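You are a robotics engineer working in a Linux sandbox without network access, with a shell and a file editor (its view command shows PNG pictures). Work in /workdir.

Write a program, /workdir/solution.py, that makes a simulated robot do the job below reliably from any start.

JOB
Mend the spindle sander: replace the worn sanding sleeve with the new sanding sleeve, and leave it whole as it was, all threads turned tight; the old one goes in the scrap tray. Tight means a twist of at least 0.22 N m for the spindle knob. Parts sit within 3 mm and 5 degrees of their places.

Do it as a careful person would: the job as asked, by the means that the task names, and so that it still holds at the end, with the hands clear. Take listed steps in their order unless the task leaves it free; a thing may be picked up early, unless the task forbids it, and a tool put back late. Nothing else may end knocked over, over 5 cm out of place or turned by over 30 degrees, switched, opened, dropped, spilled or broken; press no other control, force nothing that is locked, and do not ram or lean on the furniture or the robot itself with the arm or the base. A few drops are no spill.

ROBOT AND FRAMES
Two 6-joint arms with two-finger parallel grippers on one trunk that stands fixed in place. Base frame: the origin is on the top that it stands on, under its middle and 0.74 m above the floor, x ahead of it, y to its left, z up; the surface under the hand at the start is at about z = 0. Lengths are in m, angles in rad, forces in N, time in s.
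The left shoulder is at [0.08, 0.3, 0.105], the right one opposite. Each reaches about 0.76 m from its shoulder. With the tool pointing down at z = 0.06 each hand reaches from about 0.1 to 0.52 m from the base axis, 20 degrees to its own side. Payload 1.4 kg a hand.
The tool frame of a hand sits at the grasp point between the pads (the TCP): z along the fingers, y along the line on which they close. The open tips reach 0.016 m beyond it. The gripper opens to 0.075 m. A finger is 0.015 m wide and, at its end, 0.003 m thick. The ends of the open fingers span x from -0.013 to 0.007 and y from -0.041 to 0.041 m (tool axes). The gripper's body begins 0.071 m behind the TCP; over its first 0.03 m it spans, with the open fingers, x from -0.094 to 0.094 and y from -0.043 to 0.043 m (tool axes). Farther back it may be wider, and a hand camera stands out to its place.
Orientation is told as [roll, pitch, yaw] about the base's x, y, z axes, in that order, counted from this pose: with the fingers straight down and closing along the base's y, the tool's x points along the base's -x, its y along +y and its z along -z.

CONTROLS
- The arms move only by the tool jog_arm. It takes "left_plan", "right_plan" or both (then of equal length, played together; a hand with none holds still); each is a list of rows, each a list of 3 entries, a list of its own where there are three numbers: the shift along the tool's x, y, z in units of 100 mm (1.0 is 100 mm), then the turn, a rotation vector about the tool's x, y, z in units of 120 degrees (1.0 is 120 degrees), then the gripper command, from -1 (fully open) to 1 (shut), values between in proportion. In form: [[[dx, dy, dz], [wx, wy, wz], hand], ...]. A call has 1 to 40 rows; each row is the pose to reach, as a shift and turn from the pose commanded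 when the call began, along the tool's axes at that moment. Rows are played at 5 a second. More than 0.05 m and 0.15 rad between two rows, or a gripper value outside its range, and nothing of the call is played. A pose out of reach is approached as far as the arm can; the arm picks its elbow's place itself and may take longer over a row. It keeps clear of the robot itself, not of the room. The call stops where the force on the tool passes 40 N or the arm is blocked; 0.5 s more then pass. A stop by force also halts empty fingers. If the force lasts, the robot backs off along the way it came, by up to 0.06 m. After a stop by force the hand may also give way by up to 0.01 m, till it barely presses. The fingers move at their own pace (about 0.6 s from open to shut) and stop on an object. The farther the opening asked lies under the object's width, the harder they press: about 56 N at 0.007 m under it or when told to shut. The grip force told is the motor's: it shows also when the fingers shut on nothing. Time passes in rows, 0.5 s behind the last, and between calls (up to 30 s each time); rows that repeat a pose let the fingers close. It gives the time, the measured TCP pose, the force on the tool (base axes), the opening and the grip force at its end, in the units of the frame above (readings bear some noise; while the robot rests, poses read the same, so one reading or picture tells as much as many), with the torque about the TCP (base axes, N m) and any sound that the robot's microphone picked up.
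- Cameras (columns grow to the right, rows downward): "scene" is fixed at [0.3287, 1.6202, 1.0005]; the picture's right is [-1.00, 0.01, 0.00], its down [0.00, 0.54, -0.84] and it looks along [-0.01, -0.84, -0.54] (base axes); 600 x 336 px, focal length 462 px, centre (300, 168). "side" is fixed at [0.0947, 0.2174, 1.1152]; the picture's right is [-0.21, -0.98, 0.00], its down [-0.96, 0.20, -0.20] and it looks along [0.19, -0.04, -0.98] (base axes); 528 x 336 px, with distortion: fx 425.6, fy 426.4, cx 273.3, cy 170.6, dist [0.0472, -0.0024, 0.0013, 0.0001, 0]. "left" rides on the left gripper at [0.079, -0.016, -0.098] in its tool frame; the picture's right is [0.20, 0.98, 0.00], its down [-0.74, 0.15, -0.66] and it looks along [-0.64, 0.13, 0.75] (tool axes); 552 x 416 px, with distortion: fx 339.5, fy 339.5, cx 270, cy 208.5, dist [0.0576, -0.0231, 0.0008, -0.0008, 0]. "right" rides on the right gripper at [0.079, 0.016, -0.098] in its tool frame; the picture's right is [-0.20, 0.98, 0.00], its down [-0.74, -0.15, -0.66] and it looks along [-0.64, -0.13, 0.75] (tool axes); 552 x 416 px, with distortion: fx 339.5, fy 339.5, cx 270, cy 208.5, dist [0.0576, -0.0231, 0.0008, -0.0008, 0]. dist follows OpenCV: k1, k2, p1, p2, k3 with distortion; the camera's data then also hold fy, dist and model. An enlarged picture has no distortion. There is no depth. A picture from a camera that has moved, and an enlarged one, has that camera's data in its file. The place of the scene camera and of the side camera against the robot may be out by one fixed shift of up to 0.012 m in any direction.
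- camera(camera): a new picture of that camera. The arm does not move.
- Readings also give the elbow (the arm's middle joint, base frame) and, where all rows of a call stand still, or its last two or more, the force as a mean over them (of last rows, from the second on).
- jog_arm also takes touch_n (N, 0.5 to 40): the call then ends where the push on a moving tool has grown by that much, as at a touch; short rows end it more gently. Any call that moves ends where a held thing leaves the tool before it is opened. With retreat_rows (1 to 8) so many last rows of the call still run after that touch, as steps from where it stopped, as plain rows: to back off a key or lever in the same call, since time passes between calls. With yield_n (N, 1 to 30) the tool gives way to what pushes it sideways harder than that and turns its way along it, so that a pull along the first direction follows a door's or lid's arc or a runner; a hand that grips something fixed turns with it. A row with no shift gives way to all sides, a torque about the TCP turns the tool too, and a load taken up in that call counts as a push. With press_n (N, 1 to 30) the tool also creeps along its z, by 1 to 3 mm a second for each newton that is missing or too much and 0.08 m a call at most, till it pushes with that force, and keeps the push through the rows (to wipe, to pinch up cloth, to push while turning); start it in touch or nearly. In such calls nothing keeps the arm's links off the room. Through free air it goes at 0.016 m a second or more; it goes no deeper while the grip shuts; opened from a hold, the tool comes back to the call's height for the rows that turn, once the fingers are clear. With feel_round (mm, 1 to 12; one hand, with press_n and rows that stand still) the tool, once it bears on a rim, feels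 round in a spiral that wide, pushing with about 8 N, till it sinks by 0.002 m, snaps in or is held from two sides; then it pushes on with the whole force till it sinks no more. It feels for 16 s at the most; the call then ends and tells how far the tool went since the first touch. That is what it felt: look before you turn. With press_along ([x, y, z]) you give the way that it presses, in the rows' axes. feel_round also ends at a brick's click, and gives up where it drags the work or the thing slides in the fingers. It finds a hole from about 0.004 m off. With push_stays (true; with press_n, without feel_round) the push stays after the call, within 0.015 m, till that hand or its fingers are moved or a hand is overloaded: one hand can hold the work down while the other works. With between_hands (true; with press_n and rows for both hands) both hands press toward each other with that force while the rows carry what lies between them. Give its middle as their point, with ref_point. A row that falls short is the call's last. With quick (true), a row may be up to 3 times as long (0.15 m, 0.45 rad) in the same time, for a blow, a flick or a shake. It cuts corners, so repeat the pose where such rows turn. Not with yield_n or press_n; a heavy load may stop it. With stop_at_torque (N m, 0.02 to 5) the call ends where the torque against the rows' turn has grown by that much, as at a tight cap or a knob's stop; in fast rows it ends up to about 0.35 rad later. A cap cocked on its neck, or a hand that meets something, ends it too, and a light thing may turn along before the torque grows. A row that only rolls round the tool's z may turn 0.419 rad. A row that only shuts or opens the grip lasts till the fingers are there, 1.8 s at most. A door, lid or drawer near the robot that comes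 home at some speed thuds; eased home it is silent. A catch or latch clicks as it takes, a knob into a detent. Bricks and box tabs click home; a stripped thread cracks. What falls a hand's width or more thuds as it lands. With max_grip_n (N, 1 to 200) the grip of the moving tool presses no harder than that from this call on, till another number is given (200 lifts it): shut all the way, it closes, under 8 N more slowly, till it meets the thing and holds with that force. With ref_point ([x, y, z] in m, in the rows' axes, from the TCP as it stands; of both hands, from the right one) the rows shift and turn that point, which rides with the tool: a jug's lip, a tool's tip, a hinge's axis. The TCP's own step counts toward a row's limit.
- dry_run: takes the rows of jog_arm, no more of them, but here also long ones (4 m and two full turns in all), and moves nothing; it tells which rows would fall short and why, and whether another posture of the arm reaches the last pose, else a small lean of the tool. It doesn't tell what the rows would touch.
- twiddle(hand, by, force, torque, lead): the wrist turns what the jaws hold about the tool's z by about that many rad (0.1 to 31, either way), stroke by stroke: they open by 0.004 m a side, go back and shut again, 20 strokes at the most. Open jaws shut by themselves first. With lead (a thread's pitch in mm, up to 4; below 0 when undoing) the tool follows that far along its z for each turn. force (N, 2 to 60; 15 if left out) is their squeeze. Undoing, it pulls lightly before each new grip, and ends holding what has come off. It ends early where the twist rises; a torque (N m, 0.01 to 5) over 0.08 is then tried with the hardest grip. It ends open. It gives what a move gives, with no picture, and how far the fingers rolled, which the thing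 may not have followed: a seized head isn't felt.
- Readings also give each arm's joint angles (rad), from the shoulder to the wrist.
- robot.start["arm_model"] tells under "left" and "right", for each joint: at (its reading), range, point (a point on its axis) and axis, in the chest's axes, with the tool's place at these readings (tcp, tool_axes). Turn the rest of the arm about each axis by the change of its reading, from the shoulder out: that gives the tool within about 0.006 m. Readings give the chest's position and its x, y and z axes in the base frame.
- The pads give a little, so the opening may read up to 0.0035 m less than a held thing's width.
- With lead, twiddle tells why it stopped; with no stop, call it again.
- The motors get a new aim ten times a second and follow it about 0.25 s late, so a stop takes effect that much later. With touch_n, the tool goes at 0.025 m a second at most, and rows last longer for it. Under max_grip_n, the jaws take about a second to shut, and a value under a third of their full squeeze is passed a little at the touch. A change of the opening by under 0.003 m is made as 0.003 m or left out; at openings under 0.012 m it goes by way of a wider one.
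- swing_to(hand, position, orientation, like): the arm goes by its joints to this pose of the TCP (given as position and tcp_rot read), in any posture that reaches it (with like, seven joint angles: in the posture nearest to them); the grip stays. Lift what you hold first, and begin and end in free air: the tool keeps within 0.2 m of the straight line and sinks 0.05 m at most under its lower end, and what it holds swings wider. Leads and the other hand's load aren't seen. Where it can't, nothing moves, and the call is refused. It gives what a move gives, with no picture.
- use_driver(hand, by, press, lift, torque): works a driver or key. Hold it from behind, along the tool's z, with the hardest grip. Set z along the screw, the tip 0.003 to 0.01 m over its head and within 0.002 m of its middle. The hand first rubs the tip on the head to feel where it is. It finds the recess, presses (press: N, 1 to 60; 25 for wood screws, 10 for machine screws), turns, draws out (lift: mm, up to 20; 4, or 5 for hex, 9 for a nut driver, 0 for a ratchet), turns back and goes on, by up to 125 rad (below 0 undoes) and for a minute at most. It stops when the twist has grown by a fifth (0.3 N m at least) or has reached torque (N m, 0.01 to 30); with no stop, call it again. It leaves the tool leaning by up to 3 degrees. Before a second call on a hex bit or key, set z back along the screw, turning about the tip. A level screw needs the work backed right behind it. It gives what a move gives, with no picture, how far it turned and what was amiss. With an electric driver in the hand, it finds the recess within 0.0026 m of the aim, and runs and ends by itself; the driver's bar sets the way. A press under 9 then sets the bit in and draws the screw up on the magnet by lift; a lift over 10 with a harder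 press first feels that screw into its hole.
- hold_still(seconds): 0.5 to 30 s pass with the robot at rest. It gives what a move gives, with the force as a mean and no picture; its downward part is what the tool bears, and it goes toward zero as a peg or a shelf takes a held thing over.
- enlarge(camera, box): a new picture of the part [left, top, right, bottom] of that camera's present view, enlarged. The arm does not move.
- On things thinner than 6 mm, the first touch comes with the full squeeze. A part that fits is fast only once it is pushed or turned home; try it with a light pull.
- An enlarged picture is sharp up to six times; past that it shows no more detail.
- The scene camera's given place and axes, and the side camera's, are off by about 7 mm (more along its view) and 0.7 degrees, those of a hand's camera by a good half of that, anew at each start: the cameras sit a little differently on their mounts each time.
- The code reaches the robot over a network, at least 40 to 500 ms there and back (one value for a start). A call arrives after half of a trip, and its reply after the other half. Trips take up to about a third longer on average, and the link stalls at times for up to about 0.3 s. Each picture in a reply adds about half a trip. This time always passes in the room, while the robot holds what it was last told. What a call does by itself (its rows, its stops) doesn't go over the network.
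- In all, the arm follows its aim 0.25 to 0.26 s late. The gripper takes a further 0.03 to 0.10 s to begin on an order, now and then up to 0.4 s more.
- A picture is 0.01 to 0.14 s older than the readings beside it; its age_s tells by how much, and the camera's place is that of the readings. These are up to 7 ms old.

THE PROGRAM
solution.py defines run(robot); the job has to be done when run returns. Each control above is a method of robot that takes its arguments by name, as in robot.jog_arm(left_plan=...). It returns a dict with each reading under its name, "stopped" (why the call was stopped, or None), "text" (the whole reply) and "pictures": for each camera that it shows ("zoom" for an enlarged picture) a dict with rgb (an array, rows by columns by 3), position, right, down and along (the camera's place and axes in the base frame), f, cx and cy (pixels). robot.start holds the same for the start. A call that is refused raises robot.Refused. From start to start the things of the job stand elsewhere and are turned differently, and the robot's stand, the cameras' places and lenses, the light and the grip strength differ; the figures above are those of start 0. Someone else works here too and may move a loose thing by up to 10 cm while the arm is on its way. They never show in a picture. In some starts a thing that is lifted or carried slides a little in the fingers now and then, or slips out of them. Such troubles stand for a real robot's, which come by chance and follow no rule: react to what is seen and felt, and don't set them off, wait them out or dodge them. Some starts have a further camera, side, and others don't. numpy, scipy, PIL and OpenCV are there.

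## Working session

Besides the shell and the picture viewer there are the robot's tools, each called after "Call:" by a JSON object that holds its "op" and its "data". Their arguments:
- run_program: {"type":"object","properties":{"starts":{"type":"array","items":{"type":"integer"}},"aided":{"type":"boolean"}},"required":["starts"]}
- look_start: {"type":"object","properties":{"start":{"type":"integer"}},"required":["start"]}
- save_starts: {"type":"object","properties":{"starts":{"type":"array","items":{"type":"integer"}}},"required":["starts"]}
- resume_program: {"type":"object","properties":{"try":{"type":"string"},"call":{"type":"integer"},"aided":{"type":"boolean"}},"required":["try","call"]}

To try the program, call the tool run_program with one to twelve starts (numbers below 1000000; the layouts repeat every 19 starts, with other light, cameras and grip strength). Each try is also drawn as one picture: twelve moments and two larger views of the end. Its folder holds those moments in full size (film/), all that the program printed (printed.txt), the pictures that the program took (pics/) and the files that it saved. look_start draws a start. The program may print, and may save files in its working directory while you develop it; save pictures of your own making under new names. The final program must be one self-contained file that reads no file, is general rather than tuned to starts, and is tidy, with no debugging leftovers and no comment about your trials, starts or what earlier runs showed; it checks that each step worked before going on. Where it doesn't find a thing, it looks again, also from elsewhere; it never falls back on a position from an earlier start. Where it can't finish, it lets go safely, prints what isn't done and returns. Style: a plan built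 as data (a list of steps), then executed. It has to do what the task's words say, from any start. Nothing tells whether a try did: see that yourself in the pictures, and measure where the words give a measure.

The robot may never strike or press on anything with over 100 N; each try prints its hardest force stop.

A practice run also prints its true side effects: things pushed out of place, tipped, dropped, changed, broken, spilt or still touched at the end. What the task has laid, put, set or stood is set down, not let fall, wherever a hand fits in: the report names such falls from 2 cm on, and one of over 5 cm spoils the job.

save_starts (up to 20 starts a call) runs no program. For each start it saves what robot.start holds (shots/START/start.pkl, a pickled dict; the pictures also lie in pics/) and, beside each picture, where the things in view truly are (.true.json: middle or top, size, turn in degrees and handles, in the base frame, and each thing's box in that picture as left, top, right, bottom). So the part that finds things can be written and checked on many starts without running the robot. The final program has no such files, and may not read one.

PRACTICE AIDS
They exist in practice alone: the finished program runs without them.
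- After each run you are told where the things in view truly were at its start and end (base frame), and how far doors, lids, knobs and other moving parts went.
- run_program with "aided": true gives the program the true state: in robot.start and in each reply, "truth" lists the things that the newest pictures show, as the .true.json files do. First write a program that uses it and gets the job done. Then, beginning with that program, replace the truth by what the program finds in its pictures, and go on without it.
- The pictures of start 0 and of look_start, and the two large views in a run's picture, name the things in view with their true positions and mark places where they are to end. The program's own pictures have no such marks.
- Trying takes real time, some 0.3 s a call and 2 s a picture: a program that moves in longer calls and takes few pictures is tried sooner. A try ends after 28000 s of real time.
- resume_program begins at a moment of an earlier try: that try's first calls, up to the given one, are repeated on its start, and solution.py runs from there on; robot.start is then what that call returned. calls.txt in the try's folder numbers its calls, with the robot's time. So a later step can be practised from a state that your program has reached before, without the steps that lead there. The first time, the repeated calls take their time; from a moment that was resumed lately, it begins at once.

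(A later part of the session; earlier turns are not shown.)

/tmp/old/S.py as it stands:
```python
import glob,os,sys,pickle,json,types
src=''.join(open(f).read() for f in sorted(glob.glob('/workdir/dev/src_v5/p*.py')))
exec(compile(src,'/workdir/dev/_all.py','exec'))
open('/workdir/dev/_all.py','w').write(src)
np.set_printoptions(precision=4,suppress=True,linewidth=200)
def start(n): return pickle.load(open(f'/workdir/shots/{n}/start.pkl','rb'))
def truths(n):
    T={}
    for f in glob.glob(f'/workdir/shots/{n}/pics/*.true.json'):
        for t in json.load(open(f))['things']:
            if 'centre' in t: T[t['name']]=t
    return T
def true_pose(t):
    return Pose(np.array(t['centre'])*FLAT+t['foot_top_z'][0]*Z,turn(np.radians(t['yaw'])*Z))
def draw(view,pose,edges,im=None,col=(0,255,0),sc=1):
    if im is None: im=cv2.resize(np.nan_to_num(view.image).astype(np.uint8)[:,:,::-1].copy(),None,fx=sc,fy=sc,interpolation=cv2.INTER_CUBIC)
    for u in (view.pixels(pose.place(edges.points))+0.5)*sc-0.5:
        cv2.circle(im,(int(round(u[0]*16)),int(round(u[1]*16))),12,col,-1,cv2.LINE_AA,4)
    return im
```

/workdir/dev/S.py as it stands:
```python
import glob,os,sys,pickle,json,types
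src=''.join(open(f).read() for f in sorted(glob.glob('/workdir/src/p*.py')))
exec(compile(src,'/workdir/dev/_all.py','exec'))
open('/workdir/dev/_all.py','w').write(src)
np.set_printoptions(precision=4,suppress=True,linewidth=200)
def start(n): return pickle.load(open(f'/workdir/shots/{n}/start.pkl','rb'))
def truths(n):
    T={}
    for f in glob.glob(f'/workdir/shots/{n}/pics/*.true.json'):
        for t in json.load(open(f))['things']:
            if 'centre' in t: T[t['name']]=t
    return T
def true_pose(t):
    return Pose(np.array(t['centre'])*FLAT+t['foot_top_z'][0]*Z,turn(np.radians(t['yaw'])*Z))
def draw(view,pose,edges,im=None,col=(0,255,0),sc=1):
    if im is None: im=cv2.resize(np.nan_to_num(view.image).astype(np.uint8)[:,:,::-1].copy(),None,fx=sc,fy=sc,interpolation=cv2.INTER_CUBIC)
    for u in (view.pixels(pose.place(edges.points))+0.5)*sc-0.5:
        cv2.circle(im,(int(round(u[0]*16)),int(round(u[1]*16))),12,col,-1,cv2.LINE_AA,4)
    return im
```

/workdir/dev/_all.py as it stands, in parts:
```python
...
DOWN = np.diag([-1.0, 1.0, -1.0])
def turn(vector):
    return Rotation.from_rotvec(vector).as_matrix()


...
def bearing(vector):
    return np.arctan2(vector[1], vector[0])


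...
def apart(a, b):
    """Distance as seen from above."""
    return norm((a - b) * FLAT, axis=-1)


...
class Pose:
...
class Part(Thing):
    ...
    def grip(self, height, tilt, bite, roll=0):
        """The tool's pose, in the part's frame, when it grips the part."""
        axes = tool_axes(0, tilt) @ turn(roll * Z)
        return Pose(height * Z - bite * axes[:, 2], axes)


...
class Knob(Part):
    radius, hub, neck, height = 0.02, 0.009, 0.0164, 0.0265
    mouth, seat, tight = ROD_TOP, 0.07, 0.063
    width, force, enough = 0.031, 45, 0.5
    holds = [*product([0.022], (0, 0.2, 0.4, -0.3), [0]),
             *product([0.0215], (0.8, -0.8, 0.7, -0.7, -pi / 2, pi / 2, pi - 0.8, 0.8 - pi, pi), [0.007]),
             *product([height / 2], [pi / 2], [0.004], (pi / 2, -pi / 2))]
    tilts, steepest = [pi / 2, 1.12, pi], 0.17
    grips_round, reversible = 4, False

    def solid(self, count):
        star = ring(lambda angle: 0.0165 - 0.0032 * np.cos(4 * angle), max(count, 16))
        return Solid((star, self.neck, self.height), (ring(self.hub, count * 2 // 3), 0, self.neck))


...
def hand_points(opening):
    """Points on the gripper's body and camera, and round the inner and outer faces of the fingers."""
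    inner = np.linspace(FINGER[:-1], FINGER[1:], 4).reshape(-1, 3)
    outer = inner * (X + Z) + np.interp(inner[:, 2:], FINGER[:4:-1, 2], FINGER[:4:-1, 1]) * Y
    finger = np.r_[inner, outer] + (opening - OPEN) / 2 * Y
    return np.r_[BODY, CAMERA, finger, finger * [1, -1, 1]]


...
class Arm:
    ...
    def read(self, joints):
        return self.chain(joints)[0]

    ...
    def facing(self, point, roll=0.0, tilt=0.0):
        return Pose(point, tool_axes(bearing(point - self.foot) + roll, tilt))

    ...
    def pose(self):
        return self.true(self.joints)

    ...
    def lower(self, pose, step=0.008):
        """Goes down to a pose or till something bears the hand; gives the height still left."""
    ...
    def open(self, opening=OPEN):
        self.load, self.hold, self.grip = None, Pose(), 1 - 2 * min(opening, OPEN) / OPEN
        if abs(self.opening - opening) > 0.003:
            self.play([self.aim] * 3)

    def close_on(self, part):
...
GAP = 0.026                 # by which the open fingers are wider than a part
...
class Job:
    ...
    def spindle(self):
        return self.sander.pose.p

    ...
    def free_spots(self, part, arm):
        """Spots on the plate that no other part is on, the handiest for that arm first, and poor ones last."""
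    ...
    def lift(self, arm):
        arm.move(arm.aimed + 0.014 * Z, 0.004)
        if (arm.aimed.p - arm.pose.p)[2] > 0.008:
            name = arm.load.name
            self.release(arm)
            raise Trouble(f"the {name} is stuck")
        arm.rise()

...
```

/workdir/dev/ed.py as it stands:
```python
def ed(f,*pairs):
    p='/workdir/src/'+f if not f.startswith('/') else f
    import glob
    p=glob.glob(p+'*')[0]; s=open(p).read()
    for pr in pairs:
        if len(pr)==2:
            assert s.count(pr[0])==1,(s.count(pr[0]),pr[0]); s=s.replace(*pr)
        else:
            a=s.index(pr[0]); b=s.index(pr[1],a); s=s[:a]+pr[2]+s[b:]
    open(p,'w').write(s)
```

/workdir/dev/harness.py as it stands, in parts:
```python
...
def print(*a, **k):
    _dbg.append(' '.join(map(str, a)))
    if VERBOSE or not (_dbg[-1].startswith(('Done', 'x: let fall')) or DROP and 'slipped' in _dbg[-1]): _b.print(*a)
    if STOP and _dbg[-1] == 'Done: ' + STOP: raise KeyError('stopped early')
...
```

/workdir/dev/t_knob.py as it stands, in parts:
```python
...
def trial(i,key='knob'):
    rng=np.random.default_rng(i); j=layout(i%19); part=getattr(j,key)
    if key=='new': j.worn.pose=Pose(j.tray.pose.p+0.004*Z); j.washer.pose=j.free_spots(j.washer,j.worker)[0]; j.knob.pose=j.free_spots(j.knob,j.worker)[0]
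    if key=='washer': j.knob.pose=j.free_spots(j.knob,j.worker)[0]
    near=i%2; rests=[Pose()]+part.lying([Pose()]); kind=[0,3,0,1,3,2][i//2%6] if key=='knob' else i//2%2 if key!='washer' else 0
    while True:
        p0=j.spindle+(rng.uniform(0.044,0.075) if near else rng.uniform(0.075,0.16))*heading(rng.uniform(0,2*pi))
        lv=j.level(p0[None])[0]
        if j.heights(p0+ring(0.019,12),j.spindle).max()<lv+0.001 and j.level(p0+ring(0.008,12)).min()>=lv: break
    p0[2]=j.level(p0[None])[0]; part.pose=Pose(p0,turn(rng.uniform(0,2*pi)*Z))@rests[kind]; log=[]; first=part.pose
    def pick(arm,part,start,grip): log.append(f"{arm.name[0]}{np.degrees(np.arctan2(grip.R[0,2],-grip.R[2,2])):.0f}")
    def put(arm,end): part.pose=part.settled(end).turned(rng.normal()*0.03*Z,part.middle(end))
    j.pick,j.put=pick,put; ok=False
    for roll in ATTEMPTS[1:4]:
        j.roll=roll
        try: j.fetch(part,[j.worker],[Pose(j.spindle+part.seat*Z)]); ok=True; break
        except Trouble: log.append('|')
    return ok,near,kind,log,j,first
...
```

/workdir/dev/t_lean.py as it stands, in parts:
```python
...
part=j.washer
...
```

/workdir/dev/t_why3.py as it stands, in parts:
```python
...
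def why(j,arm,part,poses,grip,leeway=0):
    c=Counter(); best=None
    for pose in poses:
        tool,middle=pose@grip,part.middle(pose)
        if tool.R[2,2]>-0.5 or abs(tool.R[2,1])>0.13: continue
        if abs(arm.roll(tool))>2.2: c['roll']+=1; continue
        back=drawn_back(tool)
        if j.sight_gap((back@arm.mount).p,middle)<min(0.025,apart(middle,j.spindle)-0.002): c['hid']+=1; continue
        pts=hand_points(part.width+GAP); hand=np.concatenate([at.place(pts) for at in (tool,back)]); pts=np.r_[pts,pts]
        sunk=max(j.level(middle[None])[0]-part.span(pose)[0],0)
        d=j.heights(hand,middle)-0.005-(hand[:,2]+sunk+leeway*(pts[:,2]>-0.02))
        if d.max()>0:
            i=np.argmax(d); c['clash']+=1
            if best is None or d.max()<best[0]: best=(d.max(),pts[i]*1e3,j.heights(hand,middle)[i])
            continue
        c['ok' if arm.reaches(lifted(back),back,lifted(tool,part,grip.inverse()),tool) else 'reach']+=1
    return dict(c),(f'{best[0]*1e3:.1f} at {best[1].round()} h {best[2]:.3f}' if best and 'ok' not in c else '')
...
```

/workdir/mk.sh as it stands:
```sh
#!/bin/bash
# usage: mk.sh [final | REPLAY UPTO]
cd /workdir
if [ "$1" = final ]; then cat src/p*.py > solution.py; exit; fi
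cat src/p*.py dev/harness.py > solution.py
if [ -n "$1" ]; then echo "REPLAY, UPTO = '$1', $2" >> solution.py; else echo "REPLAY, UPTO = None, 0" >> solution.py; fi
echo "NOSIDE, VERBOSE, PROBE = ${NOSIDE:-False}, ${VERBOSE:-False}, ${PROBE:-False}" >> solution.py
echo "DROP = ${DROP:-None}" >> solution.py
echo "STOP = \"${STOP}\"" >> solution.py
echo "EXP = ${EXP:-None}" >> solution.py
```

```bash
cd /workdir/dev; export OPENBLAS_NUM_THREADS=1; export PATCH="Knob.holds=Knob.holds+[*product([0.0215],(pi/2,-pi/2,pi),[0.013]),(0.022,0.55,0)]"; cat > t_knob3.py <<'E'
from t_knob import *
from t_why3 import why
for i in eval(sys.argv[1]):
    ok,near,kind,log,j,first=trial(i); part=j.knob; print('==',i,'layout',i%19,j.spindle.round(3),np.degrees(bearing(j.sander.pose.R[:,0])).round())
    for sp in j.free_spots(part,j.worker):
        for arm in j.arms:
          if apart(arm.foot,sp.p)>0.42: continue
          out=[]
          for hold in part.holds:
            if abs(abs(hold[1])-2.34)>0.1: continue
            g=part.grip(*hold); s=''
            for roll in np.arange(-1.5,1.6,0.25):
                tool=arm.facing(sp.p,roll,0); pose=Pose(sp.p+0.0265*Z,turn((bearing(sp.p-arm.foot)+roll+pi*(hold[1]<0)*0)*Z)@DOWN)
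                c=why(j,arm,part,[pose],g)[0]; c=c or why(j,arm,part,[pose@Pose(R=turn(pi*Z))],g)[0]
                s+=(list(c) or ['-'])[0][:2]+' '
            out.append(f'{hold[1]:.1f}: {s}')
          print(' ',arm.name[0],f'{apart(arm.foot,sp.p):.2f}',' | '.join(out))
E
python t_knob3.py "[26,45,75,159,176]"; python t_knob2.py "[20,50,56,78,178,190,53,65]" | cut -c1-120
```

```text
== 26 layout 7 [0.27  0.165 0.   ] 0.0
  l 0.25 2.3: cl cl cl cl cl re cl cl cl cl cl cl cl  | -2.3: cl cl cl cl cl cl cl cl cl cl cl hi hi 
  l 0.34 2.3: cl re re re re re re re re re re re cl  | -2.3: cl cl cl hi hi cl cl cl cl cl cl cl cl 
  l 0.18 2.3: cl cl cl cl cl cl cl cl cl cl cl cl cl  | -2.3: cl cl cl cl cl cl cl cl cl cl cl cl cl 
  l 0.29 2.3: re re re re re re cl cl cl cl cl cl cl  | -2.3: cl hi hi cl cl cl cl cl cl cl cl cl cl 
  r 0.41 2.3: cl cl cl cl cl cl cl cl cl cl cl cl re  | -2.3: cl cl cl cl cl cl cl cl cl cl cl cl cl 
== 45 layout 7 [0.27  0.165 0.   ] 0.0
  l 0.25 2.3: cl cl cl cl cl re cl cl cl cl cl cl cl  | -2.3: cl cl cl cl cl cl cl cl cl cl cl hi hi 
  l 0.34 2.3: cl re re re re re re re re re re re cl  | -2.3: cl cl cl hi hi cl cl cl cl cl cl cl cl 
  l 0.18 2.3: cl cl cl cl cl cl cl cl cl cl cl cl cl  | -2.3: cl cl cl cl cl cl cl cl cl cl cl cl cl 
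  l 0.29 2.3: re re re re re re cl cl cl cl cl cl cl  | -2.3: cl hi hi cl cl cl cl cl cl cl cl cl cl 
  r 0.41 2.3: cl cl cl cl cl cl cl cl cl cl cl cl re  | -2.3: cl cl cl cl cl cl cl cl cl cl cl cl cl 
== 75 layout 18 [ 0.27  -0.035  0.   ] 0.0
  r 0.24 2.3: cl cl cl cl cl cl cl cl cl cl cl cl cl  | -2.3: cl cl cl cl cl cl cl cl cl cl cl cl cl 
  l 0.29 2.3: cl cl cl cl cl cl cl cl cl cl cl cl cl  | -2.3: cl cl cl cl cl cl cl cl cl cl cl cl cl 
  r 0.41 2.3: cl cl cl cl cl cl cl cl cl cl re re re  | -2.3: cl cl cl cl cl cl cl cl cl hi hi cl cl 
  l 0.34 2.3: cl cl cl cl cl cl cl re re re re cl cl  | -2.3: cl cl cl cl cl cl cl cl cl cl cl cl cl 
  r 0.29 2.3: re re re re re re re cl cl cl cl cl cl  | -2.3: cl cl cl cl cl cl cl cl cl cl cl cl cl 
== 159 layout 7 [0.27  0.165 0.   ] 0.0
  l 0.25 2.3: cl cl cl cl cl re cl cl cl cl cl cl cl  | -2.3: cl cl cl cl cl cl cl cl cl cl cl hi hi 
  l 0.34 2.3: cl re re re re re re re re re re re cl  | -2.3: cl cl cl hi hi cl cl cl cl cl cl cl cl 
  l 0.18 2.3: cl cl cl cl cl cl cl cl cl cl cl cl cl  | -2.3: cl cl cl cl cl cl cl cl cl cl cl cl cl 
  l 0.29 2.3: re re re re re re cl cl cl cl cl cl cl  | -2.3: cl hi hi cl cl cl cl cl cl cl cl cl cl 
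  r 0.41 2.3: cl cl cl cl cl cl cl cl cl cl cl cl re  | -2.3: cl cl cl cl cl cl cl cl cl cl cl cl cl 
== 176 layout 5 [ 0.27  -0.035  0.   ] 0.0
  r 0.24 2.3: cl cl cl cl cl cl cl cl cl cl cl cl cl  | -2.3: cl cl cl cl cl cl cl cl cl cl cl cl cl 
  l 0.29 2.3: cl cl cl cl cl cl cl cl cl cl cl cl cl  | -2.3: cl cl cl cl cl cl cl cl cl cl cl cl cl 
  r 0.41 2.3: cl cl cl cl cl cl re re re re re re re  | -2.3: cl cl cl cl cl cl cl cl cl hi hi cl cl 
  l 0.34 2.3: cl cl cl cl cl cl cl re re re cl cl cl  | -2.3: cl cl cl cl cl cl cl cl cl cl cl cl cl 
  r 0.29 2.3: re re re re re re re cl cl cl cl cl cl  | -2.3: cl cl cl cl cl cl cl cl cl cl cl cl cl 
== 20 kind 3 local [-96.  24.  13.] reach 0.31 ['|', '|', '|']
     [0.022 2.342 0.007] ({'clash': 3, 'roll': 1}, '12.8 at [-94.  55. -57.] h 0.000')
     [ 0.022 -2.342  0.007] ({'clash': 3, 'roll': 1}, '9.1 at [-0. 31. 15.] h 0.014')
     [0.022 3.142 0.007] ({'clash': 3, 'roll': 1}, '7.2 at [ -8. -28.  10.] h 0.014')
     [0.022 3.142 0.013] ({'clash': 3, 'roll': 1}, '1.2 at [ -8. -28.  10.] h 0.014')
== 50 kind 3 local [-94. -13.  13.] reach 0.17 ['|', '|', '|']
     [0.022 2.342 0.007] ({'clash': 3, 'roll': 1}, '12.8 at [-94.  55. -57.] h 0.000')
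     [ 0.022 -2.342  0.007] ({'clash': 3, 'roll': 1}, '2.9 at [ 94. -40. -71.] h 0.000')
     [0.022 3.142 0.007] ({'clash': 3, 'roll': 1}, '12.3 at [ 7. 31. 15.] h 0.014')
     [0.022 3.142 0.013] ({'clash': 3, 'roll': 1}, '6.3 at [ 7. 31. 15.] h 0.014')
== 56 kind 3 local [136.  14.  13.] reach 0.44 ['|', '|', '|']
     [0.022 2.342 0.007] ({'clash': 2, 'roll': 2}, '12.8 at [-94.  55. -57.] h 0.000')
     [ 0.022 -2.342  0.007] ({'clash': 2, 'roll': 2}, '2.9 at [ 94. -40. -71.] h 0.000')
     [0.022 3.142 0.007] ({'reach': 2, 'roll': 2}, '')
     [0.022 3.142 0.013] ({'reach': 2, 'roll': 2}, '')
== 78 kind 1 local [ 95. -56.  16.] reach 0.37 ['|', '|', '|']
     [0.022 0.8   0.007] ({'roll': 1}, '')
     [ 0.022 -0.8    0.007] ({'clash': 1}, '20.6 at [ 40.  40. -71.] h 0.069')
     [0.022 0.7   0.007] ({'roll': 1}, '')
     [ 0.022 -0.7    0.007] ({'clash': 1}, '29.0 at [ 40.  40. -71.] h 0.069')
     [ 0.022 -1.571  0.007] ({'ok': 1}, '')
     [0.022 1.571 0.007] ({'roll': 1}, '')
     [0.022 2.342 0.007] ({'roll': 1}, '')
     [ 0.022 -2.342  0.007] ({'reach': 1}, '')
     [0.013 1.571 0.004 1.571] ({'clash': 1}, '4.6 at [ 7. 31. 15.] h 0.014')
     [ 0.013  1.571  0.004 -1.571] ({'clash': 1}, '4.6 at [  7. -31.  15.] h 0.014')
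     [0.022 1.571 0.013] ({'roll': 1}, '')
     [ 0.022 -1.571  0.013] ({'ok': 1}, '')
     [0.022 0.55  0.   ] ({'roll': 1}, '')
== 178 kind 2 local [134.  40.  14.] reach 0.36 ['|', '|', '|']
     [0.022 0.2   0.   ] ({'clash': 1}, '17.6 at [-94.  55. -57.] h 0.000')
     [0.022 0.4   0.   ] ({'reach': 1}, '')
     [ 0.022 -0.3    0.   ] ({'roll': 1}, '')
     [0.022 0.8   0.007] ({'reach': 1}, '')
     [ 0.022 -0.8    0.007] ({'roll': 1}, '')
     [0.022 0.7   0.007] ({'reach': 1}, '')
     [ 0.022 -0.7    0.007] ({'roll': 1}, '')
     [ 0.022 -1.571  0.007] ({'roll': 1}, '')
     [0.022 1.571 0.007] ({'clash': 1}, '17.4 at [ 94. -40. -71.] h 0.069')
     [0.022 1.571 0.013] ({'clash': 1}, '12.0 at [ 94. -40. -71.] h 0.069')
     [ 0.022 -1.571  0.013] ({'roll': 1}, '')
     [0.022 0.55  0.   ] ({'reach': 1}, '')
== 190 kind 2 local [104.  60.  14.] reach 0.32 ['|', '|', '|']
     [0.022 0.2   0.   ] ({'clash': 1}, '17.6 at [-94.  55. -57.] h 0.000')
     [0.022 0.4   0.   ] ({'reach': 1}, '')
     [ 0.022 -0.3    0.   ] ({'roll': 1}, '')
     [0.022 0.8   0.007] ({'reach': 1}, '')
     [ 0.022 -0.8    0.007] ({'roll': 1}, '')
     [0.022 0.7   0.007] ({'reach': 1}, '')
     [ 0.022 -0.7    0.007] ({'roll': 1}, '')
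     [ 0.022 -1.571  0.007] ({'roll': 1}, '')
     [0.022 1.571 0.007] ({'clash': 1}, '17.4 at [ 94. -40. -71.] h 0.069')
     [0.022 1.571 0.013] ({'clash': 1}, '12.0 at [ 94. -40. -71.] h 0.069')
     [ 0.022 -1.571  0.013] ({'roll': 1}, '')
     [0.022 0.55  0.   ] ({'reach': 1}, '')
== 53 kind 0 local [ -9. -44.  27.] reach 0.30 ['|', '|', '|']
     [0.022 0.    0.   ] ({'clash': 3, 'roll': 1}, '38.4 at [ -8. -28.  10.] h 0.069')
     [0.022 0.2   0.   ] ({'clash': 2, 'roll': 1, 'hid': 1}, '42.0 at [ -4. -28.  15.] h 0.069')
     [0.022 0.4   0.   ] ({'clash': 2, 'roll': 1, 'hid': 1}, '41.7 at [ -0. -28.  15.] h 0.069')
     [ 0.022 -0.3    0.   ] ({'clash': 3, 'roll': 1}, '40.3 at [ -8. -28.  10.] h 0.069')
     [0.022 0.8   0.007] ({'clash': 2, 'roll': 1, 'hid': 1}, '33.8 at [ -0. -28.  15.] h 0.069')
     [ 0.022 -0.8    0.007] ({'clash': 3, 'roll': 1}, '34.5 at [-0. 28. 15.] h 0.069')
     [0.022 0.7   0.007] ({'clash': 2, 'roll': 1, 'hid': 1}, '34.4 at [ -0. -28.  15.] h 0.069')
     [ 0.022 -0.7    0.007] ({'clash': 3, 'roll': 1}, '35.0 at [-0. 28. 15.] h 0.069')
     [0.022 0.55  0.   ] ({'clash': 2, 'roll': 1, 'hid': 1}, '42.4 at [  3. -28.  15.] h 0.069')
== 65 kind 0 local [-45.  -5.  27.] reach 0.31 ['|', '|', '|']
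     [0.022 0.    0.   ] ({'clash': 3, 'roll': 1}, '38.4 at [ -8. -28.  10.] h 0.069')
     [0.022 0.2   0.   ] ({'clash': 3, 'roll': 1}, '42.0 at [ -4. -28.  15.] h 0.069')
     [0.022 0.4   0.   ] ({'clash': 3, 'roll': 1}, '40.4 at [ -4. -28.  15.] h 0.069')
     [ 0.022 -0.3    0.   ] ({'clash': 3, 'roll': 1}, '37.1 at [-12. -28.   6.] h 0.069')
     [0.022 0.8   0.007] ({'clash': 3, 'roll': 1}, '31.4 at [ -4. -28.  15.] h 0.069')
     [ 0.022 -0.8    0.007] ({'clash': 3, 'roll': 1}, '36.9 at [ -4. -28.  15.] h 0.069')
     [0.022 0.7   0.007] ({'clash': 3, 'roll': 1}, '32.2 at [ -4. -28.  15.] h 0.069')
     [ 0.022 -0.7    0.007] ({'clash': 3, 'roll': 1}, '37.2 at [ -4. -28.  15.] h 0.069')
     [0.022 0.55  0.   ] ({'clash': 3, 'roll': 1}, '37.2 at [  7. -33.   6.] h 0.069')
```

```bash
cd /workdir/dev; export OPENBLAS_NUM_THREADS=1; export PATCH="Knob.holds=Knob.holds+[*product([0.0215],(pi/2,-pi/2,pi),[0.013]),(0.022,0.55,0)]; Knob.tilts=[pi/2,-pi/2,1.12,pi]"; sed -i 's/kind=\[0,3,0,1,3,2\]\[i\/\/2%6\]/kind=[0,-1,0,1,-1,-2][i\/\/2%6]/; s/def put(arm,end): part.pose=part.settled(end).turned(rng.normal()\*0.03\*Z,part.middle(end))/def put(arm,end): part.pose=part.settled(end).turned(rng.normal()*0.03*Z,part.middle(end))+0.002*Z*(end.R[2,2]<-0.9)/; s/@rests\[kind\]; log/@rests[kind]+0.002*Z*(kind==-1); log/' t_knob.py
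python t_knob.py knob "range(120,240)" v > a.txt 2>&1 & python t_knob.py knob "range(0,120)" v; wait; cat a.txt
```

```text
43 near 1 r 45 az 71 reach 0.33 |>|>|
50 far -1 r 95 az 26 reach 0.17 |>|>|
53 near 0 r 44 az 27 reach 0.30 |>|>|
56 far -1 r 137 az 134 reach 0.44 |>|>|
59 near -2 r 62 az 66 reach 0.32 |>|>|
65 near 0 r 45 az -45 reach 0.31 |>|>|
71 near -2 r 52 az -42 reach 0.30 |>|>|
95 near -2 r 61 az -178 reach 0.31 |>|>|
105 near -1 r 47 az -49 reach 0.31 |>|>|
{(0, -2): '10/10', (0, -1): '18/20', (0, 0): '20/20', (0, 1): '10/10', (1, -2): '7/10', (1, -1): '19/20', (1, 0): '18/20', (1, 1): '9/10'} 111 / 120 picks 2.85 62s
141 near -1 r 44 az -166 reach 0.38 |>|>|
143 near -2 r 57 az 120 reach 0.37 |>|>|
178 far -2 r 140 az -131 reach 0.36 |>|>|
190 far -2 r 120 az -117 reach 0.32 |>|>|
215 near -2 r 75 az 89 reach 0.28 |>|>|
{(0, -2): '8/10', (0, -1): '20/20', (0, 0): '20/20', (0, 1): '10/10', (1, -2): '8/10', (1, -1): '19/20', (1, 0): '20/20', (1, 1): '10/10'} 115 / 120 picks 2.98 68s
```

```bash
cd /workdir/dev; export OPENBLAS_NUM_THREADS=1; python - <<'E'
from ed import ed
ed('p3',("""    holds = [*product([0.022], (0, 0.2, 0.4, -0.3), [0]),
             *product([0.0215], (0.8, -0.8, 0.7, -0.7, -pi / 2, pi / 2, pi - 0.8, 0.8 - pi, pi), [0.007]),
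             *product([height / 2], [pi / 2], [0.004], (pi / 2, -pi / 2))]
    tilts, steepest = [pi / 2, 1.12, pi], 0.17
""","""    holds = [*product([0.022], (0, 0.2, 0.4, -0.3, 0.55), [0]),
             *product([0.0215], (0.8, -0.8, 0.7, -0.7, -pi / 2, pi / 2, pi - 0.8, 0.8 - pi, pi), [0.007]),
             *product([height / 2], [pi / 2], [0.004], (pi / 2, -pi / 2)),
             *product([0.0215], (-pi / 2, pi / 2, pi), [0.013])]
    tilts, steepest = [pi / 2, -pi / 2, 1.12, pi], 0.17
"""))
s=open('t_why3.py').read()
s=s.replace("pts=hand_points(part.width+GAP);","pts=np.r_[hand_points(part.width+GAP),hand_points(part.width+GAP/3)];")
open('t_why3.py','w').write(s)
E
python t_why3.py 048_start101_170 048_start102_464 048_start104_161 | cut -c1-150 | grep -v "end 0 \|end 64\|end 180"; (python t_knob.py new "range(0,80)" v > a.txt 2>&1 &  python t_knob.py washer "range(0,80)" v; wait; cat a.txt)
```

```text
== 048_start101_170 [array([0.052 , 0.2917, 0.    ]), array([ 0.0697, -0.3081,  0.    ])]
  right
     [0.022 0.    0.   ] ({'clash': 2, 'roll': 2}, '16.3 at [-27.  36. -11.] h 0.069')
     [0.022 0.2   0.   ] ({'clash': 2, 'roll': 2}, '11.2 at [-27.  36. -11.] h 0.069')
     [0.022 0.4   0.   ] ({'clash': 2, 'roll': 2}, '6.7 at [-27.  36. -11.] h 0.069')
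     [ 0.022 -0.3    0.   ] ({'clash': 2, 'roll': 2}, '26.6 at [-38.  32. -22.] h 0.079')
     [0.022 0.55  0.   ] ({'ok': 1, 'roll': 2, 'clash': 1}, '')
          end 90 [ 0.309 -0.232] ({'clash': 17, 'roll': 7}, '15.7 at [-94.  55. -57.] h 0.000')
          end 90 [ 0.233 -0.035] ({'clash': 17, 'roll': 7}, '15.7 at [-94.  55. -57.] h 0.000')
          end 90 [ 0.299 -0.032] ({'clash': 17, 'roll': 7}, '15.7 at [-94.  55. -57.] h 0.000')
          end 90 [ 0.244 -0.235] ({'clash': 18, 'roll': 6}, '15.7 at [-94.  55. -57.] h 0.000')
     [0.022 0.8   0.007] ({'clash': 2, 'roll': 2}, '19.4 at [100. -30. -88.] h 0.056')
     [ 0.022 -0.8    0.007] ({'clash': 2, 'roll': 2}, '31.0 at [ 3. 31. 15.] h 0.069')
     [0.022 0.7   0.007] ({'clash': 2, 'roll': 2}, '5.6 at [100. -30. -88.] h 0.056')
     [ 0.022 -0.7    0.007] ({'clash': 2, 'roll': 2}, '31.7 at [ 3. 31. 15.] h 0.069')
  left
     [0.022 0.    0.   ] ({'roll': 2, 'reach': 1, 'clash': 1}, '42.4 at [ 7. 31. 15.] h 0.069')
     [0.022 0.2   0.   ] ({'roll': 2, 'reach': 1, 'clash': 1}, '34.5 at [ 7. 33.  6.] h 0.069')
     [0.022 0.4   0.   ] ({'roll': 2, 'reach': 1, 'clash': 1}, '27.1 at [ 7. 34. -3.] h 0.069')
     [ 0.022 -0.3    0.   ] ({'roll': 2, 'reach': 1, 'clash': 1}, '40.4 at [ 3. 31. 15.] h 0.069')
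     [0.022 0.55  0.   ] ({'roll': 2, 'clash': 2}, '7.7 at [  7. -33. -27.] h 0.069')
     [0.022 0.8   0.007] ({'roll': 2, 'clash': 2}, '9.0 at [  7. -42. -27.] h 0.069')
     [ 0.022 -0.8    0.007] ({'roll': 2, 'reach': 1, 'clash': 1}, '31.0 at [ 3. 31. 15.] h 0.069')
     [0.022 0.7   0.007] ({'roll': 2, 'clash': 2}, '6.1 at [  7. -42. -27.] h 0.069')
     [ 0.022 -0.7    0.007] ({'roll': 2, 'reach': 1, 'clash': 1}, '31.7 at [ 3. 31. 15.] h 0.069')
== 048_start102_464 [array([0.0448, 0.316 , 0.    ]), array([ 0.0662, -0.2865,  0.    ])]
  left
     [0.022 2.342 0.007] ({'clash': 2, 'reach': 1, 'roll': 1}, '4.0 at [-79.  38. -49.] h 0.014')
     [ 0.022 -2.342  0.007] ({'ok': 1, 'hid': 1, 'roll': 1, 'reach': 1}, '')
          end 90 [0.301 0.283] ({'clash': 13, 'roll': 8, 'reach': 3}, '14.7 at [-94.   0. -71.] h 0.040')
          end 90 [0.305 0.083] ({'reach': 11, 'ok': 1, 'clash': 5, 'roll': 7}, '')
          end 90 [0.235 0.282] ({'reach': 3, 'clash': 12, 'ok': 2, 'roll': 7}, '')
     [0.022 3.142 0.007] ({'ok': 3, 'roll': 1}, '')
     [0.022 3.142 0.013] ({'ok': 3, 'roll': 1}, '')
  right
     [0.022 2.342 0.007] ({'clash': 2, 'roll': 1, 'reach': 1}, '4.0 at [-79.  38. -49.] h 0.014')
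     [ 0.022 -2.342  0.007] ({'reach': 2, 'roll': 1, 'ok': 1}, '')
          end 90 [0.305 0.083] ({'reach': 7, 'clash': 8, 'roll': 7, 'ok': 2}, '')
          end 90 [0.235 0.282] ({'reach': 9, 'clash': 8, 'roll': 7}, '14.7 at [-94. -27. -71.] h 0.040')
          end 90 [0.301 0.283] ({'clash': 10, 'reach': 6, 'roll': 8}, '14.6 at [-63. -48. -42.] h 0.040')
     [0.022 3.142 0.007] ({'ok': 3, 'roll': 1}, '')
     [0.022 3.142 0.013] ({'ok': 3, 'roll': 1}, '')
== 048_start104_161 [array([0.0417, 0.2956, 0.    ]), array([ 0.0878, -0.3044,  0.    ])]
  right
     [0.022 0.    0.   ] ({'clash': 2, 'roll': 1, 'hid': 1}, '16.4 at [-27. -21. -11.] h 0.069')
     [0.022 0.2   0.   ] ({'clash': 2, 'roll': 1, 'hid': 1}, '11.3 at [-27. -21. -11.] h 0.069')
     [0.022 0.4   0.   ] ({'clash': 1, 'ok': 1, 'roll': 1, 'hid': 1}, '')
     [ 0.022 -0.3    0.   ] ({'clash': 2, 'roll': 1, 'ok': 1}, '')
     [0.022 0.55  0.   ] ({'clash': 1, 'ok': 1, 'roll': 1, 'hid': 1}, '')
          end 90 [ 0.32  -0.122] ({'clash': 17, 'roll': 7}, '15.7 at [-94.  55. -57.] h 0.000')
          end 90 [ 0.254 -0.126] ({'clash': 17, 'roll': 7}, '15.7 at [-94.  55. -57.] h 0.000')
          end 90 [0.241 0.073] ({'clash': 16, 'roll': 8}, '15.7 at [-94.  55. -57.] h 0.000')
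          end 90 [0.307 0.078] ({'clash': 17, 'roll': 7}, '15.7 at [-94.  55. -57.] h 0.000')
     [0.022 0.8   0.007] ({'clash': 1, 'ok': 1, 'roll': 1, 'hid': 1}, '')
          end 90 [ 0.32  -0.122] ({'reach': 5, 'clash': 10, 'roll': 7, 'ok': 2}, '')
          end 90 [ 0.254 -0.126] ({'clash': 11, 'reach': 4, 'ok': 2, 'roll': 7}, '')
          end 90 [0.241 0.073] ({'reach': 8, 'clash': 7, 'ok': 2, 'roll': 7}, '')
          end 90 [0.307 0.078] ({'reach': 8, 'clash': 6, 'ok': 3, 'roll': 7}, '')
     [ 0.022 -0.8    0.007] ({'clash': 2, 'roll': 1, 'ok': 1}, '')
          end 90 [ 0.32  -0.122] ({'clash': 8, 'ok': 4, 'reach': 2, 'roll': 8, 'hid': 2}, '')
          end 90 [ 0.254 -0.126] ({'ok': 7, 'clash': 5, 'reach': 5, 'roll': 7}, '')
          end 90 [0.241 0.073] ({'ok': 5, 'clash': 4, 'hid': 2, 'reach': 5, 'roll': 8}, '')
          end 90 [0.307 0.078] ({'ok': 6, 'clash': 4, 'hid': 2, 'reach': 5, 'roll': 7}, '')
     [0.022 0.7   0.007] ({'clash': 1, 'ok': 1, 'roll': 1, 'hid': 1}, '')
          end 90 [ 0.32  -0.122] ({'reach': 6, 'clash': 11, 'roll': 6, 'ok': 1}, '')
          end 90 [ 0.254 -0.126] ({'clash': 12, 'reach': 4, 'ok': 1, 'roll': 7}, '')
          end 90 [0.241 0.073] ({'clash': 9, 'reach': 6, 'ok': 2, 'roll': 7}, '')
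          end 90 [0.307 0.078] ({'reach': 8, 'clash': 7, 'ok': 2, 'roll': 7}, '')
     [ 0.022 -0.7    0.007] ({'clash': 2, 'roll': 1, 'ok': 1}, '')
          end 90 [ 0.32  -0.122] ({'clash': 8, 'ok': 3, 'reach': 3, 'roll': 8, 'hid': 2}, '')
          end 90 [ 0.254 -0.126] ({'ok': 6, 'clash': 6, 'reach': 5, 'roll': 7}, '')
          end 90 [0.241 0.073] ({'ok': 5, 'clash': 4, 'hid': 2, 'reach': 5, 'roll': 8}, '')
          end 90 [0.307 0.078] ({'ok': 4, 'clash': 6, 'hid': 2, 'reach': 5, 'roll': 7}, '')
  left
     [0.022 0.    0.   ] ({'clash': 2, 'roll': 1, 'reach': 1}, '42.5 at [ 7. 31. 15.] h 0.069')
     [0.022 0.2   0.   ] ({'clash': 2, 'roll': 1, 'hid': 1}, '43.6 at [ 7. 31. 15.] h 0.069')
     [0.022 0.4   0.   ] ({'clash': 2, 'roll': 1, 'hid': 1}, '44.1 at [ 7. 31. 15.] h 0.069')
     [ 0.022 -0.3    0.   ] ({'clash': 2, 'roll': 1, 'reach': 1}, '42.5 at [-4. 31. 15.] h 0.069')
     [0.022 0.55  0.   ] ({'clash': 2, 'roll': 1, 'hid': 1}, '44.0 at [  7. -31.  15.] h 0.069')
     [0.022 0.8   0.007] ({'clash': 2, 'roll': 1, 'hid': 1}, '38.6 at [  7. -31.  15.] h 0.069')
     [ 0.022 -0.8    0.007] ({'clash': 2, 'roll': 1, 'reach': 1}, '35.9 at [-4. 31. 15.] h 0.069')
     [0.022 0.7   0.007] ({'clash': 2, 'roll': 1, 'hid': 1}, '38.6 at [ 7. 31. 15.] h 0.069')
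     [ 0.022 -0.7    0.007] ({'clash': 2, 'roll': 1, 'reach': 1}, '36.2 at [-4. 31. 15.] h 0.069')
{(0, 0): '40/40', (1, 0): '40/40'} 80 / 80 picks 1.0 13s
14 far 1 r 146 az -102 reach 0.39 |>|>|
30 far 1 r 142 az 165 reach 0.39 |>|>|
43 near 1 r 45 az 71 reach 0.33 |>|>|
59 near 1 r 48 az -96 reach 0.35 |>|>|
63 near 1 r 50 az -36 reach 0.23 |>|>|
70 far 1 r 102 az 116 reach 0.39 |>|>|
71 near 1 r 52 az -42 reach 0.30 |>|>|
79 near 1 r 47 az 174 reach 0.38 |>|>|
{(0, 0): '20/20', (0, 1): '17/20', (1, 0): '20/20', (1, 1): '15/20'} 72 / 80 picks 1.35 22s
```

```bash
cd /workdir/dev; export OPENBLAS_NUM_THREADS=1; sed -i "s/trial(i); part=j.knob/trial(i,os.environ.get('KEY','knob')); part=getattr(j,os.environ.get('KEY','knob'))/" t_knob2.py; KEY=new python t_knob2.py "[14,30,70,43,63]" | cut -c1-120; sed -i 's#/workdir/dev/src_v5#/workdir/dev/src_v6#' /tmp/old/S.py; (cd /tmp/old; cp /workdir/dev/t_lean.py .; python t_lean.py "[((0.27,-0.035),0),((0.27,0.165),0)]" > /workdir/dev/a.txt 2>&1 &) ; python t_lean.py "[((0.27,-0.035),0),((0.27,0.165),0)]"; sleep 3; echo; cat a.txt
```

```text
== 14 kind 1 local [-93. 112.  22.] reach 0.39 ['|', '|', '|']
     [0.034 0.6   0.   ] ({'clash': 1, 'roll': 1}, '32.4 at [-94.  60. -57.] h 0.014')
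     [0.052 0.6   0.   ] ({'clash': 1, 'roll': 1}, '18.4 at [-94.  60. -57.] h 0.000')
     [0.036 0.9   0.   ] ({'clash': 1, 'roll': 1}, '1.0 at [-4. 34. 15.] h 0.014')
     [ 0.036 -0.75   0.   ] ({'roll': 1, 'clash': 1}, '2.6 at [ 7. 36. 15.] h 0.014')
     [0.025 1.571 0.   ] ({'clash': 1, 'roll': 1}, '2.3 at [ 7. 36. 15.] h 0.014')
== 30 kind 1 local [  95. -105.   22.] reach 0.39 ['|', '|', '|']
     [0.034 0.6   0.   ] ({'roll': 1, 'clash': 1}, '18.4 at [-94.  60. -57.] h 0.000')
     [0.052 0.6   0.   ] ({'roll': 1, 'clash': 1}, '18.4 at [-94.  60. -57.] h 0.000')
     [0.036 0.9   0.   ] ({'roll': 1, 'clash': 1}, '1.0 at [ -4. -34.  15.] h 0.014')
     [ 0.036 -0.75   0.   ] ({'clash': 1, 'roll': 1}, '65.2 at [100. -30. -88.] h 0.079')
     [0.025 1.571 0.   ] ({'roll': 1, 'clash': 1}, '2.3 at [  7. -36.  15.] h 0.014')
== 70 kind 1 local [100. -22.  22.] reach 0.39 ['|', '|', '|']
     [0.034 0.6   0.   ] ({'roll': 1, 'clash': 1}, '32.4 at [-94.  60. -57.] h 0.014')
     [0.052 0.6   0.   ] ({'roll': 1, 'clash': 1}, '32.4 at [-94.  60. -57.] h 0.014')
     [0.036 0.9   0.   ] ({'roll': 1, 'clash': 1}, '1.0 at [-4. 34. 15.] h 0.014')
     [ 0.036 -0.75   0.   ] ({'clash': 1, 'roll': 1}, '2.6 at [ 7. 36. 15.] h 0.014')
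     [0.025 1.571 0.   ] ({'roll': 1, 'clash': 1}, '2.3 at [ 7. 36. 15.] h 0.014')
== 43 kind 1 local [ 24. -38.  36.] reach 0.33 ['|', '|', '|']
     [0.034 0.6   0.   ] ({'roll': 1, 'clash': 1}, '50.4 at [-8. 37. 10.] h 0.079')
     [0.052 0.6   0.   ] ({'roll': 1, 'clash': 1}, '36.4 at [-8. 37. 10.] h 0.065')
     [0.036 0.9   0.   ] ({'roll': 1, 'clash': 1}, '52.0 at [-4. 36. 15.] h 0.079')
     [ 0.036 -0.75   0.   ] ({'clash': 1, 'roll': 1}, '53.6 at [ 7. 36. 15.] h 0.079')
     [0.025 1.571 0.   ] ({'roll': 1, 'clash': 1}, '52.9 at [ 3. 36. 15.] h 0.079')
== 63 kind 1 local [-50.  -2.  36.] reach 0.23 ['|', '|', '|']
     [0.034 0.6   0.   ] ({'clash': 1, 'roll': 1}, '52.1 at [-16. -39.   1.] h 0.079')
     [0.052 0.6   0.   ] ({'clash': 1, 'roll': 1}, '38.1 at [-16. -34.   1.] h 0.065')
     [0.036 0.9   0.   ] ({'clash': 1, 'roll': 1}, '49.9 at [-12. -38.   6.] h 0.079')
     [ 0.036 -0.75   0.   ] ({'roll': 1, 'clash': 1}, '39.6 at [  7. -36.  15.] h 0.065')
     [0.025 1.571 0.   ] ({'clash': 1, 'roll': 1}, '38.9 at [-16. -39.   1.] h 0.079')
(0.27, -0.035) 1.55 0:FAIL 30:l74[f0.7 g25](32) 60:l40[f1.0 g25](0) 90:l40[f1.0 g25](0) 120:l40[f1.0 g25](0) 150:l40[f1.0 g25](0) 180:r40[f0.9 g25](0) 210:r40[f0.9 g25](0) 240:r40[f0.9 g25](0) 270:r40[f0.9 g25](0) 300:r40[f0.9 g25](0) 330:r74[f0.6 g25](32) 2s
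(0.27, -0.035) 1.4 0:FAIL 30:l57[f0.9 g28](14) 60:l40[f1.0 g28](0) 90:l23[f1.0 g28](0) 120:l40[f1.0 g28](0) 150:r40[f0.9 g28](0) 180:r23[f0.7 g28] 210:r23[f1.0 g28] 240:r40[f0.9 g28](0) 270:r23[f1.0 g28] 300:r40[f0.9 g28](0) 330:r57[f0.8 g28](14) 2s
(0.27, -0.035) 1.2 0:FAIL 30:l57[f0.9 g33](14) 60:l23[f0.7 g33](0) 90:l-11[f1.0 g33](0) 120:l23[f1.0 g33](0) 150:r40[f0.9 g33](0) 180:r-11[f1.0 g33] 210:r-11[f1.0 g33] 240:r23[f1.0 g33] 270:r-11[f1.0 g33] 300:r23[f1.0 g33] 330:r57[f0.8 g33](14) 2s
(0.27, 0.165) 1.55 0:FAIL 30:FAIL 60:l57[f0.9 g25](14) 90:l40[f1.0 g25](0) 120:l40[f1.0 g25](0) 150:l40[f1.0 g25](0) 180:l40[f1.0 g25](0) 210:l40[f1.0 g25](0) 240:r40[f0.9 g25](0) 270:r40[f0.9 g25](0) 300:r40[f0.9 g25](0) 330:FAIL 3s
(0.27, 0.165) 1.4 0:FAIL 30:FAIL 60:l57[f0.9 g28](14) 90:l40[f1.0 g28](0) 120:l40[f1.0 g28](0) 150:l23[f1.0 g28] 180:l23[f1.0 g28] 210:l40[f1.0 g28](0) 240:r40[f0.9 g28](0) 270:r23[f1.0 g28](0) 300:r40[f0.9 g28](0) 330:FAIL 3s
(0.27, 0.165) 1.2 0:FAIL 30:FAIL 60:l40[f1.0 g33](0) 90:l23[f0.7 g33] 120:l23[f1.0 g33] 150:l-11[f1.0 g33] 180:l-11[f1.0 g33] 210:l23[f1.0 g33] 240:l40[f1.0 g33](0) 270:r-11[f1.0 g33](0) 300:r23[f0.7 g33](0) 330:FAIL 2s

(0.27, -0.035) 1.55 0:FAIL 30:l74[f0.7 g25](32) 60:l40[f1.0 g25](0) 90:l40[f1.0 g25](0) 120:l40[f1.0 g25](0) 150:l40[f1.0 g25](0) 180:r40[f0.9 g25](0) 210:r40[f0.9 g25](0) 240:r40[f0.9 g25](0) 270:r40[f0.9 g25](0) 300:r40[f0.9 g25](0) 330:r74[f0.6 g25](32) 2s
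(0.27, -0.035) 1.4 0:FAIL 30:l57[f0.9 g28](14) 60:l40[f1.0 g28](0) 90:l23[f1.0 g28](0) 120:l40[f1.0 g28](0) 150:r40[f0.9 g28](0) 180:r23[f0.7 g28] 210:r23[f1.0 g28] 240:r40[f0.9 g28](0) 270:r23[f1.0 g28] 300:r40[f0.9 g28](0) 330:r57[f0.8 g28](14) 2s
(0.27, -0.035) 1.2 0:l90[f0.4 g33](49) 30:l57[f0.9 g33](14) 60:l23[f0.7 g33](0) 90:l-11[f1.0 g33](0) 120:l23[f1.0 g33](0) 150:r40[f0.9 g33](0) 180:r-11[f1.0 g33] 210:r-11[f1.0 g33] 240:r23[f1.0 g33] 270:r-11[f1.0 g33] 300:r23[f1.0 g33] 330:r57[f0.8 g33](14) 2s
(0.27, 0.165) 1.55 0:FAIL 30:l90[f0.4 g25](49) 60:l57[f0.9 g25](14) 90:l40[f1.0 g25](0) 120:l40[f1.0 g25](0) 150:l40[f1.0 g25](0) 180:l40[f1.0 g25](0) 210:l40[f1.0 g25](0) 240:r40[f0.9 g25](0) 270:r40[f0.9 g25](0) 300:r40[f0.9 g25](0) 330:FAIL 3s
(0.27, 0.165) 1.4 0:FAIL 30:l90[f0.4 g28](49) 60:l57[f0.9 g28](14) 90:l40[f1.0 g28](0) 120:l40[f1.0 g28](0) 150:l23[f1.0 g28] 180:l23[f1.0 g28] 210:l40[f1.0 g28](0) 240:r40[f0.9 g28](0) 270:r23[f1.0 g28](0) 300:r40[f0.9 g28](0) 330:FAIL 3s
(0.27, 0.165) 1.2 0:r90[f0.4 g33](49) 30:l74[f0.7 g33](32) 60:l40[f1.0 g33](0) 90:l23[f0.7 g33] 120:l23[f1.0 g33] 150:l-11[f1.0 g33] 180:l-11[f1.0 g33] 210:l23[f1.0 g33] 240:l40[f1.0 g33](0) 270:r-11[f1.0 g33](0) 300:r23[f0.7 g33](0) 330:FAIL 2s
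```

```bash
cd /workdir/dev; export OPENBLAS_NUM_THREADS=1; python - <<'E'
from ed import ed
ed('p5',("hand_points(part.width + GAP / 3)","hand_points(part.width + GAP / 2)"))
ed('p3',("             (height / 2, pi / 2, 0)]","             *product([height / 2], [pi / 2], (0, 0.007))]"))
E
sed -i 's#GAP/3#GAP/2#' t_why3.py; python t_why3.py 048_start104_161 | grep -v end | head -5; python t_knob.py new "range(0,80)" v > a.txt & python t_lean.py "[((0.27,0.165),0)]" | cut -c1-100; wait; cat a.txt; cd ..; DROP="dict(all=['kno<','new>'],others=[['wor<'],['kno>'],['wor<','kno>']],seed=7,attempts=5)" ./mk.sh
```

```text
== 048_start104_161 [array([0.0417, 0.2956, 0.    ]), array([ 0.0878, -0.3044,  0.    ])]
  right
     [0.022 0.    0.   ] ({'clash': 2, 'roll': 1, 'hid': 1}, '16.4 at [-27. -23. -11.] h 0.069')
     [0.022 0.2   0.   ] ({'clash': 1, 'ok': 1, 'roll': 1, 'hid': 1}, '')
     [0.022 0.4   0.   ] ({'clash': 1, 'ok': 1, 'roll': 1, 'hid': 1}, '')
(0.27, 0.165) 1.55 0:FAIL 30:l90[f0.4 g25](49) 60:l57[f0.9 g25](14) 90:l40[f1.0 g25](0) 120:l40[f1.0
(0.27, 0.165) 1.4 0:FAIL 30:l90[f0.4 g28](49) 60:l57[f0.9 g28](14) 90:l40[f1.0 g28](0) 120:l40[f1.0 
(0.27, 0.165) 1.2 0:r90[f0.4 g33](49) 30:l74[f0.7 g33](32) 60:l40[f1.0 g33](0) 90:l23[f0.7 g33] 120:
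43 near 1 r 45 az 71 reach 0.33 |>|>|
59 near 1 r 48 az -96 reach 0.35 |>|>|
63 near 1 r 50 az -36 reach 0.23 |>|>|
71 near 1 r 52 az -42 reach 0.30 |>|>|
79 near 1 r 47 az 174 reach 0.38 |>|>|
{(0, 0): '20/20', (0, 1): '20/20', (1, 0): '20/20', (1, 1): '15/20'} 75 / 80 picks 1.37 21s
```

```bash
cd /workdir/dev; export OPENBLAS_NUM_THREADS=1; python - <<'E'
from ed import ed
ed('p5',("""        if arm.lower(start @ grip) > 0.006:
            part.grips.sort(key=lambda other: other is grip)        # next time, other grips come first
            raise""","""        grips, part.grips = part.grips, sorted(part.grips, key=lambda other: other is grip)     # last, should it fail
        if arm.lower(start @ grip) > 0.006:
            raise"""),("""        arm.close_on(part)
        self.lift(arm)
""","""        arm.close_on(part)
        part.grips = grips
        self.lift(arm)
"""))
E
cd ..; DROP="dict(all=['kno<','new>'],others=[['wor<'],['kno>'],['wor<','kno>']],seed=7,attempts=4)" ./mk.sh; awk 'length>120' src/*.py
```

```text
(no output)
```

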